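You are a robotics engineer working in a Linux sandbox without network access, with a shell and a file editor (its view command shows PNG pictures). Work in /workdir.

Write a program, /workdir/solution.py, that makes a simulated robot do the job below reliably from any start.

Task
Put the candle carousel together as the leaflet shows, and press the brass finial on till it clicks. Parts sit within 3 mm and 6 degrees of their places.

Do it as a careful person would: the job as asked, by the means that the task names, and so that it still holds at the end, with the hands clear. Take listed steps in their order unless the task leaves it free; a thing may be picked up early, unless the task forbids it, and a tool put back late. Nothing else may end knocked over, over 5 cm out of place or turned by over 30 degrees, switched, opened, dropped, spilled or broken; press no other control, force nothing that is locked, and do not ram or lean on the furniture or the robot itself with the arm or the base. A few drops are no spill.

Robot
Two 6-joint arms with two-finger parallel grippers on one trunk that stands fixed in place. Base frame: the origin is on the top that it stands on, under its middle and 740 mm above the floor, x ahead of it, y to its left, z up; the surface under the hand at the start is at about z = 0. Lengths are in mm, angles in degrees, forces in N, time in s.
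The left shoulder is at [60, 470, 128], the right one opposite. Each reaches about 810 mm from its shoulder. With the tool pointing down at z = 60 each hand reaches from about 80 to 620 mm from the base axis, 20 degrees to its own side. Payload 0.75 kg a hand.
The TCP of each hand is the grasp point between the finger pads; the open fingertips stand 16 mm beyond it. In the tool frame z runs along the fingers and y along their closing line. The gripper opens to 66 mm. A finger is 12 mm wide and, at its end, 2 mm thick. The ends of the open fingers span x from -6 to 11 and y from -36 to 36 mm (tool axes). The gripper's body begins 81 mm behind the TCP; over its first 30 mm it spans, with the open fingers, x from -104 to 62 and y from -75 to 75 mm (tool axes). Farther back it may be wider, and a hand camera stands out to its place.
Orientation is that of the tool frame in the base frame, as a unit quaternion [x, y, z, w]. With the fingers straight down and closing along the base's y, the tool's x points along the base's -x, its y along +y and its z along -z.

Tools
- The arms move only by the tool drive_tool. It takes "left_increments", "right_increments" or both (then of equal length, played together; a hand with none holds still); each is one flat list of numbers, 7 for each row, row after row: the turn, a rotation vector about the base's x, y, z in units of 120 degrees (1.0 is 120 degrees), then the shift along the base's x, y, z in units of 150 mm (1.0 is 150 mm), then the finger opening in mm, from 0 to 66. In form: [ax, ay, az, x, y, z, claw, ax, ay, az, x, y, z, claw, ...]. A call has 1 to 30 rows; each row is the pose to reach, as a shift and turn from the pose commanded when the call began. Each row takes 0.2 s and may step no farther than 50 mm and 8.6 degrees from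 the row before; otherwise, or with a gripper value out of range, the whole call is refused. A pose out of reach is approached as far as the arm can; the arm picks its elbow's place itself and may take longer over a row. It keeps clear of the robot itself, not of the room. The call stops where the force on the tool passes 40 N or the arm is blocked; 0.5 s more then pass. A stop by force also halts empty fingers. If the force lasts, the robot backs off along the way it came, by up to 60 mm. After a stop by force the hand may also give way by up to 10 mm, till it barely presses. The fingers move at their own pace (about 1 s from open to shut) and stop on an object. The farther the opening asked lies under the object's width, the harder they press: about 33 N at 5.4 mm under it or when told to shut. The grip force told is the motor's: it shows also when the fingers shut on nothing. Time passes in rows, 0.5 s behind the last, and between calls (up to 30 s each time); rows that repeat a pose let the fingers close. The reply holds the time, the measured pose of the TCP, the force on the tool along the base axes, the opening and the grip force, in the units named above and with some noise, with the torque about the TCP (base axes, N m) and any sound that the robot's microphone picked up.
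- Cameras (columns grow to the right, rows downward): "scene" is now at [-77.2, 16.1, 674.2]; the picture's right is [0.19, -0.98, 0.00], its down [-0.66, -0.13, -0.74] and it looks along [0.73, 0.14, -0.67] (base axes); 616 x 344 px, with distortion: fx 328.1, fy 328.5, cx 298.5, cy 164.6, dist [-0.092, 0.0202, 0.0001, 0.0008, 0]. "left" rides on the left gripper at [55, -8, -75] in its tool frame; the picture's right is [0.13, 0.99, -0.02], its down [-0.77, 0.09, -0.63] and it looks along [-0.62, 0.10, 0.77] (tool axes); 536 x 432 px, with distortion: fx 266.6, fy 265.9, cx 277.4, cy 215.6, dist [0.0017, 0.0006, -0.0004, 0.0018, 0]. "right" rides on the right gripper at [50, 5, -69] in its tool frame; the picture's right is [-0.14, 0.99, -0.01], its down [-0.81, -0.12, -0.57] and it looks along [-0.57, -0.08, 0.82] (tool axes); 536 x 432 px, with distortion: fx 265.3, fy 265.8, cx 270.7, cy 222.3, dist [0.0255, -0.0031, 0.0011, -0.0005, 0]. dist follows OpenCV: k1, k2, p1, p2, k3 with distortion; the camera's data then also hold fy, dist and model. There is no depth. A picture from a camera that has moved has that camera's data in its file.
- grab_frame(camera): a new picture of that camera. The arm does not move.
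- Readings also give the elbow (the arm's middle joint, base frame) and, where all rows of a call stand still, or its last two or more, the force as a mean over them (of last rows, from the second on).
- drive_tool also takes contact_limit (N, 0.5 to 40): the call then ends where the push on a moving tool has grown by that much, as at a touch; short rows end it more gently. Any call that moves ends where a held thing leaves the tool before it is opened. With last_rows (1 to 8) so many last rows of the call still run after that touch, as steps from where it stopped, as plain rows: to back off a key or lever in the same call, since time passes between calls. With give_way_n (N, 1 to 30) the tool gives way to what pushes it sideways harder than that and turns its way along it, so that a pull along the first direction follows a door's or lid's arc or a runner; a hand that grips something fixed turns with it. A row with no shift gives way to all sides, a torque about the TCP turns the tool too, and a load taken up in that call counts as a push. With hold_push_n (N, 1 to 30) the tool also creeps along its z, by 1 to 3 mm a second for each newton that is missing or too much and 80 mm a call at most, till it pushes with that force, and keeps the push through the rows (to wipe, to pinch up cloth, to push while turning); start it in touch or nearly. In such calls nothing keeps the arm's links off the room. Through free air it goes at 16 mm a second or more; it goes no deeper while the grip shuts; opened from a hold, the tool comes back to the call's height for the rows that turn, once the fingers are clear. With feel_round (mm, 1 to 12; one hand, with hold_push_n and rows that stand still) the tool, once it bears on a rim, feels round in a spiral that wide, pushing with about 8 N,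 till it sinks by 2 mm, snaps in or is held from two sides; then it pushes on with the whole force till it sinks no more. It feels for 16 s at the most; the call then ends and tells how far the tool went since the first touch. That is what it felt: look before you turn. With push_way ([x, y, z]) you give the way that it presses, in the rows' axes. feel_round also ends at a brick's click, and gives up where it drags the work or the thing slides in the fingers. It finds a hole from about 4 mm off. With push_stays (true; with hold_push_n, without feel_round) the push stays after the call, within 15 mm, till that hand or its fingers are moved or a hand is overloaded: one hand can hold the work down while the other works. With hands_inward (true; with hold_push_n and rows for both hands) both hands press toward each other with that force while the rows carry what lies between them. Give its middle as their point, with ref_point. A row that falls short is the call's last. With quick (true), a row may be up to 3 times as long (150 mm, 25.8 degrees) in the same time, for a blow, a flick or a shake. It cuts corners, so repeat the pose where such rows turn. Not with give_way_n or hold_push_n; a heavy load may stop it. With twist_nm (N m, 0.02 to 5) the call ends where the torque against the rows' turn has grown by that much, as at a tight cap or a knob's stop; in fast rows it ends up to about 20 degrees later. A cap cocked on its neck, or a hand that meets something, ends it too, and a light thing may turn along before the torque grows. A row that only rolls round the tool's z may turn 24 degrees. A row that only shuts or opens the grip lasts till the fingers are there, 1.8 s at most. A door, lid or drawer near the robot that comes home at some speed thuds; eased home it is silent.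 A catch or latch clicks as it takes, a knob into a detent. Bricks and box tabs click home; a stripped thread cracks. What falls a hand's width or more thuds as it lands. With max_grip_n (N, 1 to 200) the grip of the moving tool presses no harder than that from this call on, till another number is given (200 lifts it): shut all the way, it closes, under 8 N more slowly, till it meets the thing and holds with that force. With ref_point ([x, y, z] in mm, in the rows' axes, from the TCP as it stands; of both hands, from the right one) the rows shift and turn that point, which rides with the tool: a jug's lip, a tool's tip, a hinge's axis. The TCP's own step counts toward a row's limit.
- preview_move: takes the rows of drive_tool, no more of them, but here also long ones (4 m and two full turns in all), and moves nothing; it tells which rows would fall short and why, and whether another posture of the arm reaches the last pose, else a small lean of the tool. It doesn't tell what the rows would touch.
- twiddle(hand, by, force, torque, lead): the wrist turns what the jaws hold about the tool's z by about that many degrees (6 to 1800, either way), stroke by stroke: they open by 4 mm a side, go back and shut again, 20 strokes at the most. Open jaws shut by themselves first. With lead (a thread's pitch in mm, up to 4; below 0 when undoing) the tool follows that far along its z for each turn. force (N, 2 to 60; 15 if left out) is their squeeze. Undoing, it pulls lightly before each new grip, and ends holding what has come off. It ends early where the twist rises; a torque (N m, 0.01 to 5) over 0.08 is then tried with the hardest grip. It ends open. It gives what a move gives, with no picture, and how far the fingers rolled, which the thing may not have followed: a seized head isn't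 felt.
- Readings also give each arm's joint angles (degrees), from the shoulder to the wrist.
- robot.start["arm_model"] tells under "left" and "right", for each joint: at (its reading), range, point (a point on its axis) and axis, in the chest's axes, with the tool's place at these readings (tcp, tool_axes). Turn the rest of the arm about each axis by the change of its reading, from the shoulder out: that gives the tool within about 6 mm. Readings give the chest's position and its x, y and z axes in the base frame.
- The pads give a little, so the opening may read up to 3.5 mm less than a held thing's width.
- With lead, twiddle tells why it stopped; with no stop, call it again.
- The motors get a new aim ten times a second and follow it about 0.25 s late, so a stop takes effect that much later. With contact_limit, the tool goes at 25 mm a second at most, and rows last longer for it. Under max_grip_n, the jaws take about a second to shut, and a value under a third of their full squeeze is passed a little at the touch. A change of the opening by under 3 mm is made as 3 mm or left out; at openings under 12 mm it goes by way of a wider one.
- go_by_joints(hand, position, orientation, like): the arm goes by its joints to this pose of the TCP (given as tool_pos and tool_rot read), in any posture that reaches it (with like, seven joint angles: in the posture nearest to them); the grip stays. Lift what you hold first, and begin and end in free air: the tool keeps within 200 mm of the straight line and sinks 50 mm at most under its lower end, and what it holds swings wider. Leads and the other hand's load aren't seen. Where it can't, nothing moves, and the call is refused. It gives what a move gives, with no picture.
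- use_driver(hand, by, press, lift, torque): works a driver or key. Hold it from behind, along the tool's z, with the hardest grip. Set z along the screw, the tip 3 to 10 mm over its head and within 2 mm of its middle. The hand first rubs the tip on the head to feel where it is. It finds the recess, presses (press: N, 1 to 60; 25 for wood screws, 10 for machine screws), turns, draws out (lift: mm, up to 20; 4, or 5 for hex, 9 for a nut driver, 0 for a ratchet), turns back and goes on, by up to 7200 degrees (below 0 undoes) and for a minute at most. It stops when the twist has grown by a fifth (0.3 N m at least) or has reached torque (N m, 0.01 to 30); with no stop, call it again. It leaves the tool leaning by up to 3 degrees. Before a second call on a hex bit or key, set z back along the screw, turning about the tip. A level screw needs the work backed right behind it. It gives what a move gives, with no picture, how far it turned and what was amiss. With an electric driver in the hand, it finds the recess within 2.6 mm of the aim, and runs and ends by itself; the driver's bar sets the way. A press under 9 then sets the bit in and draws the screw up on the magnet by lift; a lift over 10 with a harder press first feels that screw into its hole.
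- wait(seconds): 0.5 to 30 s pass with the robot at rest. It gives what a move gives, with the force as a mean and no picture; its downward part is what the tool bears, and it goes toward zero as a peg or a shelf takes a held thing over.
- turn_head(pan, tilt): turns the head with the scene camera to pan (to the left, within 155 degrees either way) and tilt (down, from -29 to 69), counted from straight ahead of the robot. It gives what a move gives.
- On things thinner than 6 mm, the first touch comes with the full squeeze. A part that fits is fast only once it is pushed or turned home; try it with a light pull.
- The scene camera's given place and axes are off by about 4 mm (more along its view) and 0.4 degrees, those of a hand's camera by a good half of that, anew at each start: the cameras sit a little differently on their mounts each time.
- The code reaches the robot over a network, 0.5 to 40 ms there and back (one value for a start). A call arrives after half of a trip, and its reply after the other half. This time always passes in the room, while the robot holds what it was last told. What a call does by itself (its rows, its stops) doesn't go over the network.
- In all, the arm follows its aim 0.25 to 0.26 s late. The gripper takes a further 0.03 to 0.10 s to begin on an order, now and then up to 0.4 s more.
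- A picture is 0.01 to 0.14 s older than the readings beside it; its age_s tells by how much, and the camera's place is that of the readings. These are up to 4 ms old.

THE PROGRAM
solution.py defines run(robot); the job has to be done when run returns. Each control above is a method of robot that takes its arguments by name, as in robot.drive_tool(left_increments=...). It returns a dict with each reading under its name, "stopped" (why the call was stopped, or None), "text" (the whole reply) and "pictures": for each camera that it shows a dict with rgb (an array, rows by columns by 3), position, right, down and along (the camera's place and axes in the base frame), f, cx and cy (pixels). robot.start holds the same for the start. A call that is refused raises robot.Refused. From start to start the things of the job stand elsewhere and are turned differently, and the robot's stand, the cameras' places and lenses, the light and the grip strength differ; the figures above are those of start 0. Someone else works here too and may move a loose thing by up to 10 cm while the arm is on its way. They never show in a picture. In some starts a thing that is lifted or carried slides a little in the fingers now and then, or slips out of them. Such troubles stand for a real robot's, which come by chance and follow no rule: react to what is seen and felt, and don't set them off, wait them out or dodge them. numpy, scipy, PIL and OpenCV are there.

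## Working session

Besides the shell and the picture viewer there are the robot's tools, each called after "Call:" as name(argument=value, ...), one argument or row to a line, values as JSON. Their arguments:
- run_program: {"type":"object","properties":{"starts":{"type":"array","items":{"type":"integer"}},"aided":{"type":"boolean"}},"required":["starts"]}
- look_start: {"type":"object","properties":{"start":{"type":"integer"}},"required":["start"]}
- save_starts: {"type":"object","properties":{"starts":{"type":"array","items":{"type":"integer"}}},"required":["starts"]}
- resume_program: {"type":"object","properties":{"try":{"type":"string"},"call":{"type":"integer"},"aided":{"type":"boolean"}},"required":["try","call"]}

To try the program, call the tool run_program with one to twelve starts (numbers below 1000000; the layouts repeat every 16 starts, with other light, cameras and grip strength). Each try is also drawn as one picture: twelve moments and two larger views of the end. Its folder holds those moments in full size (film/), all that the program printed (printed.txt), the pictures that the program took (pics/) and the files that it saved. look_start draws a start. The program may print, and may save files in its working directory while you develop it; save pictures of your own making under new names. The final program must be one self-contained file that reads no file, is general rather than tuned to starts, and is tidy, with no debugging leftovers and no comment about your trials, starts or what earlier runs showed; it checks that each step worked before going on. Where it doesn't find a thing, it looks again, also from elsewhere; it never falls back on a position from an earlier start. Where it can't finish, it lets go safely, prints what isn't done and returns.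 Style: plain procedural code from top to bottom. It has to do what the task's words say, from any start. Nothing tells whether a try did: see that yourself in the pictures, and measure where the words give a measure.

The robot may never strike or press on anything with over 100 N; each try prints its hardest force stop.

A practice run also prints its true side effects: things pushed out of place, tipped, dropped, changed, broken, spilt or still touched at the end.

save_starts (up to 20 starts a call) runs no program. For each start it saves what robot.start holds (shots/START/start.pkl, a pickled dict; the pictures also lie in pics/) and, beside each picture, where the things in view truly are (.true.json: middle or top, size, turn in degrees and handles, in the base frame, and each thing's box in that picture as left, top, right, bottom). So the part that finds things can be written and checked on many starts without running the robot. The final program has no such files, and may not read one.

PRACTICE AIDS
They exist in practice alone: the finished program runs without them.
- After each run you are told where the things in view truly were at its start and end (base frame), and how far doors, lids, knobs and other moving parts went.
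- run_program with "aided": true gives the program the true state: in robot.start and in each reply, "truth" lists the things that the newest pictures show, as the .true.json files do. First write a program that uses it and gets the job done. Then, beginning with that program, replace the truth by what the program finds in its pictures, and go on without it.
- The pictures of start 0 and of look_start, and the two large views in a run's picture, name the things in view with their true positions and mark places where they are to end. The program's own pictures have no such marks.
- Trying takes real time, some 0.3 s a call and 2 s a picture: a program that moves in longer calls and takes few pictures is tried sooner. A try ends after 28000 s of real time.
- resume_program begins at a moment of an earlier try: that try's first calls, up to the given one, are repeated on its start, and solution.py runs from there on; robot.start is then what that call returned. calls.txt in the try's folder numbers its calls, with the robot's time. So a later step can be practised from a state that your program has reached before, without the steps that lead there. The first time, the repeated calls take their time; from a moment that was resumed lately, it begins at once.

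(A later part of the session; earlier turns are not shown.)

Call:
run_program(
  starts=[96,98,99,100,102,103,104,106,107,108,109,110],
  aided=true,
)

```text
start 96: the simulator could not run this start; take another

start 98: the program ran to its end; ended at 178 s after 129 calls; force stops 1, the hardest at 40 N; side effects: none; picture: runs/021_start98/film.png
truly, at the start (base frame, mm): carousel base middle [466.0, -62.0, 11.0], turned 91.0 degrees; turned pillar middle [423.0, -436.0, 61.0], turned 87.0 degrees; little candle middle [485.0, -440.0, 32.0], turned 87.0 degrees; turned pillar middle [426.0, -379.0, 61.0], turned 87.0 degrees; little candle middle [488.0, -382.0, 32.0], turned 87.0 degrees; turned pillar middle [429.0, -321.0, 61.0], turned 87.0 degrees; little candle middle [491.0, -325.0, 32.0], turned 87.0 degrees; turned pillar middle [432.0, -264.0, 61.0], turned 87.0 degrees; little candle middle [494.0, -267.0, 32.0], turned 87.0 degrees; spindle turntable middle [606.0, -425.0, 71.0], turned 87.0 degrees; top cross middle [612.0, -301.0, 11.0], turned 87.0 degrees; little fir tree middle [441.0, 321.0, 31.0], turned 137.0 degrees; toadstool middle [392.0, 372.0, 15.0], turned 65.0 degrees; vane hub middle [659.0, 416.0, -2.0], turned -111.0 degrees; carousel vane middle [494.0, 115.0, 17.0], turned -179.0 degrees; carousel vane middle [492.0, 175.0, 17.0], turned -179.0 degrees
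truly, at the end (base frame, mm): carousel base middle [448.0, -38.0, 11.0], turned 125.0 degrees; turned pillar middle [423.0, -436.0, 61.0], turned 87.0 degrees; little candle middle [485.0, -440.0, 32.0], turned 87.0 degrees; turned pillar middle [426.0, -379.0, 61.0], turned 87.0 degrees; little candle middle [488.0, -382.0, 32.0], turned 87.0 degrees; turned pillar middle [429.0, -321.0, 61.0], turned 87.0 degrees; little candle middle [491.0, -325.0, 32.0], turned 87.0 degrees; turned pillar middle [432.0, -264.0, 61.0], turned 87.0 degrees; little candle middle [494.0, -267.0, 32.0], turned 87.0 degrees; spindle turntable middle [606.0, -425.0, 71.0], turned 87.0 degrees; top cross middle [612.0, -301.0, 11.0], turned 87.0 degrees; little fir tree middle [441.0, 321.0, 31.0], turned 137.0 degrees; toadstool middle [392.0, 372.0, 15.0], turned 65.0 degrees; vane hub middle [659.0, 416.0, -2.0], turned -111.0 degrees; carousel vane middle [494.0, 115.0, 17.0], turned -179.0 degrees; carousel vane middle [492.0, 175.0, 17.0], turned -179.0 degrees

start 99: the simulator could not run this start; take another

start 100: the program ran to its end; ended at 174 s after 125 calls; force stops 1, the hardest at 40 N; side effects: none; picture: runs/021_start100/film.png
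truly, at the start (base frame, mm): carousel base middle [469.0, -103.0, 21.0], turned 76.0 degrees; turned pillar middle [361.0, -460.0, 72.0], turned 87.0 degrees; little candle middle [425.0, -463.0, 42.0], turned 87.0 degrees; turned pillar middle [364.0, -400.0, 72.0], turned 87.0 degrees; little candle middle [428.0, -404.0, 42.0], turned 87.0 degrees; turned pillar middle [367.0, -340.0, 72.0], turned 87.0 degrees; little candle middle [432.0, -344.0, 42.0], turned 87.0 degrees; turned pillar middle [370.0, -281.0, 72.0], turned 87.0 degrees; little candle middle [435.0, -284.0, 42.0], turned 87.0 degrees; spindle turntable middle [551.0, -448.0, 82.0], turned 87.0 degrees; top cross middle [558.0, -319.0, 21.0], turned 87.0 degrees; little fir tree middle [437.0, 377.0, 34.0], turned -142.0 degrees; toadstool middle [375.0, 377.0, 25.0], turned -137.0 degrees; vane hub middle [528.0, 365.0, 7.0], turned -75.0 degrees; carousel vane middle [508.0, 59.0, 27.0], turned 19.0 degrees; carousel vane middle [455.0, 134.0, 27.0], turned -178.0 degrees
truly, at the end (base frame, mm): carousel base middle [431.0, -87.0, 21.0], turned 114.0 degrees; turned pillar middle [361.0, -460.0, 72.0], turned 87.0 degrees; little candle middle [425.0, -463.0, 42.0], turned 87.0 degrees; turned pillar middle [364.0, -400.0, 72.0], turned 87.0 degrees; little candle middle [428.0, -404.0, 42.0], turned 87.0 degrees; turned pillar middle [367.0, -340.0, 72.0], turned 87.0 degrees; little candle middle [432.0, -344.0, 42.0], turned 87.0 degrees; turned pillar middle [370.0, -281.0, 72.0], turned 87.0 degrees; little candle middle [435.0, -284.0, 42.0], turned 87.0 degrees; spindle turntable middle [551.0, -448.0, 82.0], turned 87.0 degrees; top cross middle [558.0, -319.0, 21.0], turned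 87.0 degrees; little fir tree middle [437.0, 377.0, 34.0], turned -142.0 degrees; toadstool middle [375.0, 377.0, 25.0], turned -137.0 degrees; vane hub middle [528.0, 365.0, 7.0], turned -75.0 degrees; carousel vane middle [508.0, 59.0, 27.0], turned 19.0 degrees; carousel vane middle [455.0, 134.0, 27.0], turned -178.0 degrees

start 102: the program ran to its end; ended at 183 s after 128 calls; force stops 1, the hardest at 40 N; side effects: none; picture: runs/021_start102/film.png
truly, at the start (base frame, mm): carousel base middle [466.0, -40.0, 15.0], turned 91.0 degrees; turned pillar middle [414.0, -400.0, 67.0], turned 94.0 degrees; turned pillar middle [410.0, -341.0, 67.0], turned 94.0 degrees; little candle middle [474.0, -336.0, 37.0], turned 94.0 degrees; turned pillar middle [406.0, -281.0, 67.0], turned 94.0 degrees; little candle middle [470.0, -276.0, 37.0], turned 94.0 degrees; turned pillar middle [401.0, -221.0, 67.0], turned -70.0 degrees; little candle middle [466.0, -217.0, 37.0], turned -145.0 degrees; spindle turntable middle [601.0, -366.0, 77.0], turned 94.0 degrees; top cross middle [592.0, -236.0, 15.0], turned 94.0 degrees; toadstool middle [440.0, 428.0, 20.0], turned -71.0 degrees; vane hub middle [532.0, 427.0, 1.0], turned -162.0 degrees; carousel vane middle [463.0, 142.0, 22.0], turned -7.0 degrees; carousel vane middle [424.0, 216.0, 22.0], turned -176.0 degrees; carousel vane middle [420.0, 277.0, 22.0], turned -176.0 degrees; carousel vane middle [609.0, 73.0, 1.0], turned -97.0 degrees
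truly, at the end (base frame, mm): carousel base middle [420.0, -3.0, 15.0], turned 115.0 degrees; turned pillar middle [414.0, -400.0, 67.0], turned 94.0 degrees; little candle middle [478.0, -396.0, 37.0], turned 94.0 degrees; turned pillar middle [410.0, -341.0, 67.0], turned 94.0 degrees; little candle middle [474.0, -336.0, 37.0], turned 94.0 degrees; turned pillar middle [406.0, -281.0, 67.0], turned 94.0 degrees; little candle middle [470.0, -276.0, 37.0], turned 94.0 degrees; turned pillar middle [401.0, -221.0, 67.0], turned -70.0 degrees; little candle middle [466.0, -217.0, 37.0], turned -145.0 degrees; spindle turntable middle [601.0, -366.0, 77.0], turned 94.0 degrees; top cross middle [592.0, -236.0, 15.0], turned 94.0 degrees; little fir tree middle [614.0, 459.0, 28.0], turned 147.0 degrees; toadstool middle [440.0, 428.0, 20.0], turned -71.0 degrees; vane hub middle [532.0, 427.0, 1.0], turned -162.0 degrees; carousel vane middle [463.0, 142.0, 22.0], turned -7.0 degrees; carousel vane middle [424.0, 216.0, 22.0], turned -176.0 degrees

start 103: the simulator could not run this start; take another

start 104: the program ran to its end; ended at 166 s after 121 calls; force stops 1, the hardest at 40 N; side effects: none; picture: runs/021_start104/film.png
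truly, at the start (base frame, mm): carousel base middle [463.0, -82.0, 13.0], turned 76.0 degrees; turned pillar middle [328.0, -432.0, 61.0], turned 83.0 degrees; little candle middle [388.0, -439.0, 33.0], turned 83.0 degrees; turned pillar middle [335.0, -377.0, 61.0], turned 83.0 degrees; little candle middle [395.0, -384.0, 33.0], turned 83.0 degrees; turned pillar middle [341.0, -321.0, 61.0], turned 83.0 degrees; little candle middle [401.0, -328.0, 33.0], turned 83.0 degrees; turned pillar middle [348.0, -266.0, 61.0], turned 83.0 degrees; little candle middle [408.0, -273.0, 33.0], turned 83.0 degrees; spindle turntable middle [506.0, -433.0, 70.0], turned 83.0 degrees; top cross middle [520.0, -312.0, 13.0], turned 83.0 degrees; little fir tree middle [488.0, 394.0, 25.0], turned 163.0 degrees; toadstool middle [409.0, 385.0, 17.0], turned -129.0 degrees; vane hub middle [620.0, 381.0, 0.0], turned -40.0 degrees; carousel vane middle [445.0, 123.0, 19.0], turned 177.0 degrees; carousel vane middle [449.0, 181.0, 19.0], turned 177.0 degrees
truly, at the end (base frame, mm): carousel base middle [416.0, -24.0, 13.0], turned 118.0 degrees; turned pillar middle [328.0, -432.0, 61.0], turned 83.0 degrees; little candle middle [388.0, -439.0, 33.0], turned 83.0 degrees; turned pillar middle [335.0, -377.0, 61.0], turned 83.0 degrees; little candle middle [395.0, -384.0, 33.0], turned 83.0 degrees; turned pillar middle [341.0, -321.0, 61.0], turned 83.0 degrees; little candle middle [401.0, -328.0, 33.0], turned 83.0 degrees; turned pillar middle [348.0, -266.0, 61.0], turned 83.0 degrees; little candle middle [408.0, -273.0, 33.0], turned 83.0 degrees; spindle turntable middle [506.0, -433.0, 70.0], turned 83.0 degrees; top cross middle [520.0, -312.0, 13.0], turned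 83.0 degrees; little fir tree middle [488.0, 394.0, 25.0], turned 163.0 degrees; toadstool middle [409.0, 385.0, 17.0], turned -129.0 degrees; vane hub middle [620.0, 381.0, 0.0], turned -40.0 degrees; carousel vane middle [445.0, 123.0, 19.0], turned 177.0 degrees; carousel vane middle [449.0, 181.0, 19.0], turned 177.0 degrees

start 106: the program did not end by itself; ended at 53 s after 51 calls; force stops 1, the hardest at 40 N; side effects: none; picture: runs/021_start106/film.png
truly, at the start (base frame, mm): carousel base middle [528.0, -101.0, 17.0], turned 82.0 degrees; turned pillar middle [423.0, -437.0, 66.0], turned 88.0 degrees; little candle middle [484.0, -439.0, 38.0], turned 88.0 degrees; turned pillar middle [425.0, -380.0, 66.0], turned 88.0 degrees; little candle middle [486.0, -382.0, 38.0], turned 88.0 degrees; turned pillar middle [427.0, -323.0, 66.0], turned 88.0 degrees; little candle middle [488.0, -325.0, 38.0], turned 88.0 degrees; turned pillar middle [429.0, -266.0, 66.0], turned 42.0 degrees; little candle middle [490.0, -269.0, 38.0], turned 29.0 degrees; spindle turntable middle [603.0, -422.0, 76.0], turned 88.0 degrees; top cross middle [607.0, -299.0, 17.0], turned 88.0 degrees; little fir tree middle [609.0, 373.0, 30.0], turned -115.0 degrees; toadstool middle [488.0, 380.0, 21.0], turned -123.0 degrees; vane hub middle [681.0, 397.0, 4.0], turned 172.0 degrees; carousel vane middle [520.0, 74.0, 8.0], turned 11.0 degrees; carousel vane middle [471.0, 179.0, 23.0], turned 179.0 degrees
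truly, at the end (base frame, mm): carousel base middle [528.0, -101.0, 17.0], turned 82.0 degrees; turned pillar middle [423.0, -437.0, 66.0], turned 88.0 degrees; little candle middle [484.0, -439.0, 38.0], turned 88.0 degrees; turned pillar middle [425.0, -380.0, 66.0], turned 88.0 degrees; little candle middle [486.0, -382.0, 38.0], turned 88.0 degrees; turned pillar middle [427.0, -323.0, 66.0], turned 88.0 degrees; little candle middle [488.0, -325.0, 38.0], turned 88.0 degrees; turned pillar middle [429.0, -266.0, 66.0], turned 42.0 degrees; little candle middle [490.0, -269.0, 38.0], turned 29.0 degrees; spindle turntable middle [549.0, -416.0, 76.0], turned 92.0 degrees; top cross middle [607.0, -299.0, 17.0], turned 88.0 degrees; little fir tree middle [609.0, 373.0, 30.0], turned -115.0 degrees; toadstool middle [488.0, 380.0, 21.0], turned -123.0 degrees; vane hub middle [681.0, 397.0, 4.0], turned 172.0 degrees; carousel vane middle [520.0, 74.0, 8.0], turned 11.0 degrees; carousel vane middle [471.0, 179.0, 23.0], turned 179.0 degrees

start 107: the program ran to its end; ended at 211 s after 123 calls; force stops 1, the hardest at 40 N; side effects: none; picture: runs/021_start107/film.png
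truly, at the start (base frame, mm): carousel base middle [448.0, 32.0, 12.0], turned 85.0 degrees; turned pillar middle [374.0, -327.0, 62.0], turned 90.0 degrees; little candle middle [437.0, -328.0, 33.0], turned 90.0 degrees; turned pillar middle [374.0, -269.0, 62.0], turned 90.0 degrees; little candle middle [438.0, -269.0, 33.0], turned 90.0 degrees; turned pillar middle [375.0, -210.0, 62.0], turned 90.0 degrees; little candle middle [438.0, -210.0, 33.0], turned 90.0 degrees; turned pillar middle [375.0, -151.0, 62.0], turned 106.0 degrees; little candle middle [414.0, -141.0, 33.0], turned -73.0 degrees; spindle turntable middle [560.0, -307.0, 73.0], turned 90.0 degrees; top cross middle [561.0, -180.0, 12.0], turned 90.0 degrees; little fir tree middle [440.0, 389.0, 32.0], turned -162.0 degrees; vane hub middle [479.0, 497.0, -2.0], turned 94.0 degrees; carousel vane middle [478.0, 205.0, 18.0], turned -168.0 degrees; carousel vane middle [481.0, 262.0, 18.0], turned -169.0 degrees; carousel vane middle [470.0, 322.0, 18.0], turned -169.0 degrees
truly, at the end (base frame, mm): carousel base middle [419.0, 13.0, 12.0], turned 66.0 degrees; turned pillar middle [374.0, -327.0, 62.0], turned 90.0 degrees; little candle middle [437.0, -328.0, 33.0], turned 90.0 degrees; turned pillar middle [374.0, -269.0, 62.0], turned 90.0 degrees; little candle middle [438.0, -269.0, 33.0], turned 90.0 degrees; turned pillar middle [375.0, -210.0, 62.0], turned 90.0 degrees; little candle middle [438.0, -210.0, 33.0], turned 90.0 degrees; turned pillar middle [375.0, -151.0, 62.0], turned 106.0 degrees; little candle middle [414.0, -141.0, 33.0], turned -73.0 degrees; spindle turntable middle [560.0, -307.0, 73.0], turned 90.0 degrees; top cross middle [561.0, -180.0, 12.0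], turned 90.0 degrees; little fir tree middle [440.0, 389.0, 32.0], turned -162.0 degrees; toadstool middle [613.0, 504.0, 16.0], turned -111.0 degrees; vane hub middle [479.0, 497.0, -2.0], turned 94.0 degrees; carousel vane middle [478.0, 205.0, 18.0], turned -168.0 degrees; carousel vane middle [481.0, 262.0, 18.0], turned -169.0 degrees

start 108: the program ran to its end; ended at 249 s after 160 calls; force stops 1, the hardest at 40 N; side effects: none; picture: runs/021_start108/film.png
truly, at the start (base frame, mm): carousel base middle [437.0, 17.0, 14.0], turned 99.0 degrees; turned pillar middle [422.0, -344.0, 64.0], turned 91.0 degrees; little candle middle [485.0, -343.0, 35.0], turned 91.0 degrees; turned pillar middle [421.0, -286.0, 64.0], turned 91.0 degrees; little candle middle [484.0, -285.0, 35.0], turned 91.0 degrees; turned pillar middle [420.0, -228.0, 64.0], turned 91.0 degrees; little candle middle [483.0, -227.0, 35.0], turned 91.0 degrees; turned pillar middle [420.0, -169.0, 64.0], turned -151.0 degrees; little candle middle [483.0, -168.0, 35.0], turned 108.0 degrees; spindle turntable middle [606.0, -320.0, 74.0], turned 91.0 degrees; top cross middle [604.0, -194.0, 14.0], turned 91.0 degrees; little fir tree middle [412.0, 490.0, 26.0], turned 42.0 degrees; toadstool middle [337.0, 463.0, 18.0], turned 147.0 degrees; vane hub middle [501.0, 507.0, 0.0], turned -8.0 degrees; carousel vane middle [643.0, 157.0, 0.0], turned 1.0 degrees; carousel vane middle [436.0, 277.0, 20.0], turned -117.0 degrees
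truly, at the end (base frame, mm): carousel base middle [431.0, 1.0, 14.0], turned 79.0 degrees; turned pillar middle [422.0, -344.0, 64.0], turned 91.0 degrees; little candle middle [485.0, -343.0, 35.0], turned 91.0 degrees; turned pillar middle [421.0, -286.0, 64.0], turned 91.0 degrees; little candle middle [484.0, -285.0, 35.0], turned 91.0 degrees; turned pillar middle [420.0, -228.0, 64.0], turned 91.0 degrees; little candle middle [483.0, -227.0, 35.0], turned 91.0 degrees; turned pillar middle [420.0, -169.0, 64.0], turned -151.0 degrees; little candle middle [483.0, -168.0, 35.0], turned 108.0 degrees; spindle turntable middle [606.0, -320.0, 74.0], turned 91.0 degrees; top cross middle [604.0, -194.0, 14.0], turned 91.0 degrees; little fir tree middle [412.0, 490.0, 26.0], turned 42.0 degrees; toadstool middle [337.0, 463.0, 18.0], turned 147.0 degrees; vane hub middle [501.0, 507.0, 0.0], turned -8.0 degrees; carousel vane middle [643.0, 157.0, 0.0], turned 1.0 degrees; carousel vane middle [436.0, 277.0, 20.0], turned -117.0 degrees

start 109: the program ran to its end; ended at 171 s after 122 calls; force stops 1, the hardest at 40 N; side effects: none; picture: runs/021_start109/film.png
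truly, at the start (base frame, mm): carousel base middle [467.0, -42.0, 16.0], turned 99.0 degrees; turned pillar middle [434.0, -395.0, 64.0], turned 89.0 degrees; little candle middle [496.0, -396.0, 36.0], turned 89.0 degrees; turned pillar middle [435.0, -338.0, 64.0], turned 89.0 degrees; little candle middle [496.0, -339.0, 36.0], turned 89.0 degrees; turned pillar middle [435.0, -282.0, 64.0], turned 89.0 degrees; little candle middle [497.0, -282.0, 36.0], turned 89.0 degrees; turned pillar middle [456.0, -212.0, 63.0], turned 127.0 degrees; spindle turntable middle [614.0, -376.0, 74.0], turned 89.0 degrees; top cross middle [616.0, -253.0, 16.0], turned 89.0 degrees; little fir tree middle [650.0, 412.0, 28.0], turned 77.0 degrees; toadstool middle [601.0, 455.0, 20.0], turned -70.0 degrees; vane hub middle [510.0, 448.0, 2.0], turned 25.0 degrees; carousel vane middle [456.0, 159.0, 22.0], turned -15.0 degrees; carousel vane middle [453.0, 218.0, 22.0], turned -177.0 degrees; carousel vane middle [450.0, 277.0, 22.0], turned -177.0 degrees
truly, at the end (base frame, mm): carousel base middle [443.0, -4.0, 16.0], turned 124.0 degrees; turned pillar middle [434.0, -395.0, 64.0], turned 89.0 degrees; little candle middle [496.0, -396.0, 36.0], turned 89.0 degrees; turned pillar middle [435.0, -338.0, 64.0], turned 89.0 degrees; little candle middle [496.0, -339.0, 36.0], turned 89.0 degrees; turned pillar middle [435.0, -282.0, 64.0], turned 89.0 degrees; little candle middle [497.0, -282.0, 36.0], turned 89.0 degrees; turned pillar middle [456.0, -212.0, 63.0], turned 127.0 degrees; little candle middle [498.0, -225.0, 36.0], turned 137.0 degrees; spindle turntable middle [614.0, -376.0, 74.0], turned 89.0 degrees; top cross middle [616.0, -253.0, 16.0], turned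 89.0 degrees; little fir tree middle [650.0, 412.0, 28.0], turned 77.0 degrees; toadstool middle [601.0, 455.0, 20.0], turned -70.0 degrees; vane hub middle [510.0, 448.0, 2.0], turned 25.0 degrees; carousel vane middle [456.0, 159.0, 22.0], turned -15.0 degrees; carousel vane middle [453.0, 218.0, 22.0], turned -177.0 degrees

start 110: the program ran to its end; ended at 270 s after 158 calls; force stops 1, the hardest at 40 N; side effects: none; picture: runs/021_start110/film.png
truly, at the start (base frame, mm): carousel base middle [429.0, 7.0, 16.0], turned 95.0 degrees; turned pillar middle [422.0, -358.0, 66.0], turned 94.0 degrees; little candle middle [485.0, -354.0, 37.0], turned 94.0 degrees; turned pillar middle [418.0, -300.0, 66.0], turned 94.0 degrees; little candle middle [481.0, -296.0, 37.0], turned 94.0 degrees; turned pillar middle [414.0, -241.0, 66.0], turned 94.0 degrees; little candle middle [477.0, -237.0, 37.0], turned 94.0 degrees; turned pillar middle [410.0, -183.0, 66.0], turned -15.0 degrees; little candle middle [451.0, -183.0, 37.0], turned -152.0 degrees; spindle turntable middle [605.0, -325.0, 76.0], turned 94.0 degrees; top cross middle [597.0, -198.0, 16.0], turned 94.0 degrees; little fir tree middle [563.0, 472.0, 28.0], turned 18.0 degrees; toadstool middle [392.0, 372.0, 18.0], turned -75.0 degrees; vane hub middle [319.0, 457.0, 2.0], turned -171.0 degrees; carousel vane middle [428.0, 192.0, 22.0], turned -172.0 degrees; carousel vane middle [420.0, 252.0, 22.0], turned -172.0 degrees
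truly, at the end (base frame, mm): carousel base middle [423.0, -5.0, 16.0], turned 120.0 degrees; turned pillar middle [422.0, -358.0, 66.0], turned 94.0 degrees; little candle middle [485.0, -354.0, 37.0], turned 94.0 degrees; turned pillar middle [418.0, -300.0, 66.0], turned 94.0 degrees; little candle middle [481.0, -296.0, 37.0], turned 94.0 degrees; turned pillar middle [414.0, -241.0, 66.0], turned 94.0 degrees; little candle middle [477.0, -237.0, 37.0], turned 94.0 degrees; turned pillar middle [410.0, -183.0, 66.0], turned -15.0 degrees; little candle middle [451.0, -183.0, 37.0], turned -152.0 degrees; spindle turntable middle [605.0, -325.0, 76.0], turned 94.0 degrees; top cross middle [597.0, -198.0, 16.0], turned 94.0 degrees; little fir tree middle [563.0, 472.0, 28.0], turned 18.0 degrees; toadstool middle [392.0, 372.0, 18.0], turned -75.0 degrees; vane hub middle [319.0, 457.0, 2.0], turned -171.0 degrees; carousel vane middle [428.0, 192.0, 22.0], turned -172.0 degrees; carousel vane middle [420.0, 252.0, 22.0], turned -172.0 degrees
```

```bash
cd /workdir && grep -E "LIM|text" runs/021_start98/log.txt | grep -v "stops so far" | head -14 | cut -c1-230; grep -E "LIM" runs/021_start98/log.txt | head -0; tail -4 runs/021_start106/printed.txt | cut -c1-200; grep -E "text" runs/021_start106/log.txt | head -3 | cut -c1-300; for d in runs/021*; do echo $d $(grep -E "TURN| led|TROUBLE|step" $d/log.txt | sed 's/\[(.*//; s/=== step.*unknown//; s/  */ /g' | cut -c1-70); done
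```

```text
#6 LIM [0, 20, 60, 0, 30, 0] [ 0.2 19.8 59.9  0.5 30.5  0. ]
#7 LIM [0, 50, 27, 0, 30, 0] [-0.  49.7 27.5 -0.1 29.7 -0.2]
#8 LIM [0, 55, 20, 0, 30, 0] [ 0.1 54.6 20.3  0.1 30.3  0.2]
#9 LIM [0, 60, 15, 0, 30, 0] [ 0.1 59.3 16.2 -0.8 29.7  0.4]
#10 LIM [0, 64, 15, 0, 30, 0] [-0.  63.6 15.3 -0.2 29.7  0.2]
#11 LIM [0, 67, 13, 0, 30, 0] [ 0.1 65.2 15.3  0.8 28.7 -0.5]
#12 LIM a move stopped short: stopped (left hand): the force on the tool passed its limit at 40 N (the readings are from after the stop); the commanded pose is now the measured one
#12 LIM [0, 20, 60, 0, 30, 0] [-0.2 60.6 31.5  0.2 29.1 -0.2]
#12   text ['stops so far: 1, the hardest at 40 N', 'stopped (left hand): the force on the tool passed its limit at 40 N (the readings are from after the stop); the commanded pose is now the measured one']
#13   text ['stops so far: 1, the hardest at 40 N']
#14   text ['stops so far: 1, the hardest at 40 N']
runs/021_start100 #53 ['pillar'] #65 [] #65 TURN base -15.75 [-18. 7.] 24.14 #93 led [ 2.37 -1.07 0.81 0. -0. 2.8 ] #95 TURN base 56.00 [-28. 12.] 15.23 #119 led [ 4.99 -2.39 0.13 -0. 0. -5.06]
runs/021_start102 #54 ['pillar', 'candle'] #65 [] #65 TURN base -45.00 [-45. 35.] 10.70 #93 led [ 2.66 0.47 -0.02 -0. -0. 3.55] #95 TURN base 70.00 [-5. 5.] 10.59 #122 led [ 0.54 -2.2 0.03 -0. -0. -4.91]
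runs/021_start103
runs/021_start104 #51 ['pillar'] #62 [] #62 TURN base -29.25 [-36. 39.] 16.18 #89 led [ 6.25 -0.55 0.39 0. 0. 5.06] #91 TURN base 70.00 [-20. 25.] 11.31 #115 led [ 4.17 -3.99 0.02 -0. 0. -3.11]
runs/021_start106
runs/021_start107 #51 [] #62 [] #62 TURN base -45.00 [-30. -20.] 10.54 #90 led [ 3.04 5.08 0.95 -0. 0. 3.88] #92 TURN base 24.50 [-4. -0.] 21.60 #117 led [-1.66 1.04 0.06 0. -0. -2.78]
runs/021_start108 #53 ['pillar', 'pillar', 'pillar', 'candle', 'candle'] #94 ['pillar', 'pillar', 'pillar'] #94 TURN base -45.00 [ -5. -15.] 10.43 #123 led [ 2.13 0.28 0.12 0. -0. 3.31] #125 TURN base 24.50 [-2. 0.] 21.71 #153 led [-0.7 0.55 0.02 -0. 0. -2.01]
runs/021_start109 #52 [] #63 [] #63 TURN base -45.00 [-25. 40.] 10.52 #89 led [ 3.94 -3.23 0.06 -0. -0. 3.95] #91 TURN base 70.00 [-5. 5.] 10.57 #116 led [ 2.53 -4.11 0.06 0. 0. -3.49]
runs/021_start110 #54 ['tree', 'toadstool', 'pillar', 'pillar', 'hub', 'vane', 'vane', ' #94 ['tree', 'vane'] #94 TURN base -45.00 [ -5. -10.] 10.37 #124 led [ 1.61 1.44 -0.28 -0. -0. 3.75] #126 TURN base 70.00 [-5. 0.] 10.45 #152 led [-0.08 -2.37 0.04 0. 0. -3.65]
runs/021_start96
runs/021_start98 #54 [] #65 [] #65 TURN base -36.00 [-16. 20.] 12.68 #96 led [ 2.25 -3.16 -0.35 -0. -0. 3.72] #98 TURN base 70.00 [-5. 10.] 10.87 #123 led [ 0.86 -3.72 -0.1 0. 0. -3.54]
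runs/021_start99
```

```bash
cd /workdir && ls dev dev/src && wc -l dev/src/* && cat dev/mk.sh dev/ed.py
```

```text
dev:
anchor.py
armmodel.py
ba.py
base0.py
base1.py
cal.py
cal2.py
caldata.py
ed.py
exp.py
head.py
k0.py
kin.py
lib.py
m_base.py
m_base2.py
m_finger.py
m_parts.py
m_trays.py
m_trays2.py
mk.sh
mkcal.py
mont.py
old
plot.py
q.py
rl.py
snaps.py
src
src_017
st.py
util.py
vw.py

dev/src:
10_geometry.py
20_shapes.py
25_parts.py
30_kinematics.py
40_estimate.py
50_seeing.py
60_search.py
70_room.py
75_motion.py
80_looking.py
85_plans.py
90_task.py
    81 dev/src/10_geometry.py
   122 dev/src/20_shapes.py
   129 dev/src/25_parts.py
   112 dev/src/30_kinematics.py
   164 dev/src/40_estimate.py
   213 dev/src/50_seeing.py
   203 dev/src/60_search.py
    99 dev/src/70_room.py
   159 dev/src/75_motion.py
   276 dev/src/80_looking.py
   269 dev/src/85_plans.py
   260 dev/src/90_task.py
  2087 total
#!/bin/bash
# mk.sh [extra python]: dev build ;  mk.sh final: stripped build
cd /workdir
if [ "$1" = final ]; then cat dev/src/*.py | grep -v '# DEV$' > solution.py; else cat dev/src/*.py dev/head.py > solution.py; echo "$1" >> solution.py; fi
python3 -c "import ast;ast.parse(open('solution.py').read())"; wc -l solution.py
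# tiny editing helpers: sub(file, old, new) ; fn(file, name, newtext) replaces a top-level function
import glob,re
def path(n): return glob.glob(f'/workdir/dev/src/{n}_*.py')[0]
def sub(n,old,new):
    s=open(path(n)).read(); assert s.count(old)==1,(s.count(old),old); open(path(n),'w').write(s.replace(old,new))
def fn(n,name,new):
    s=open(path(n)).read(); m=re.search(rf'^def {name}\(.*?(?=^\S|\Z)',s,re.S|re.M); assert m,name
    open(path(n),'w').write(s[:m.start()]+(new.strip('\n')+'\n\n\n' if new else '')+s[m.end():])
```

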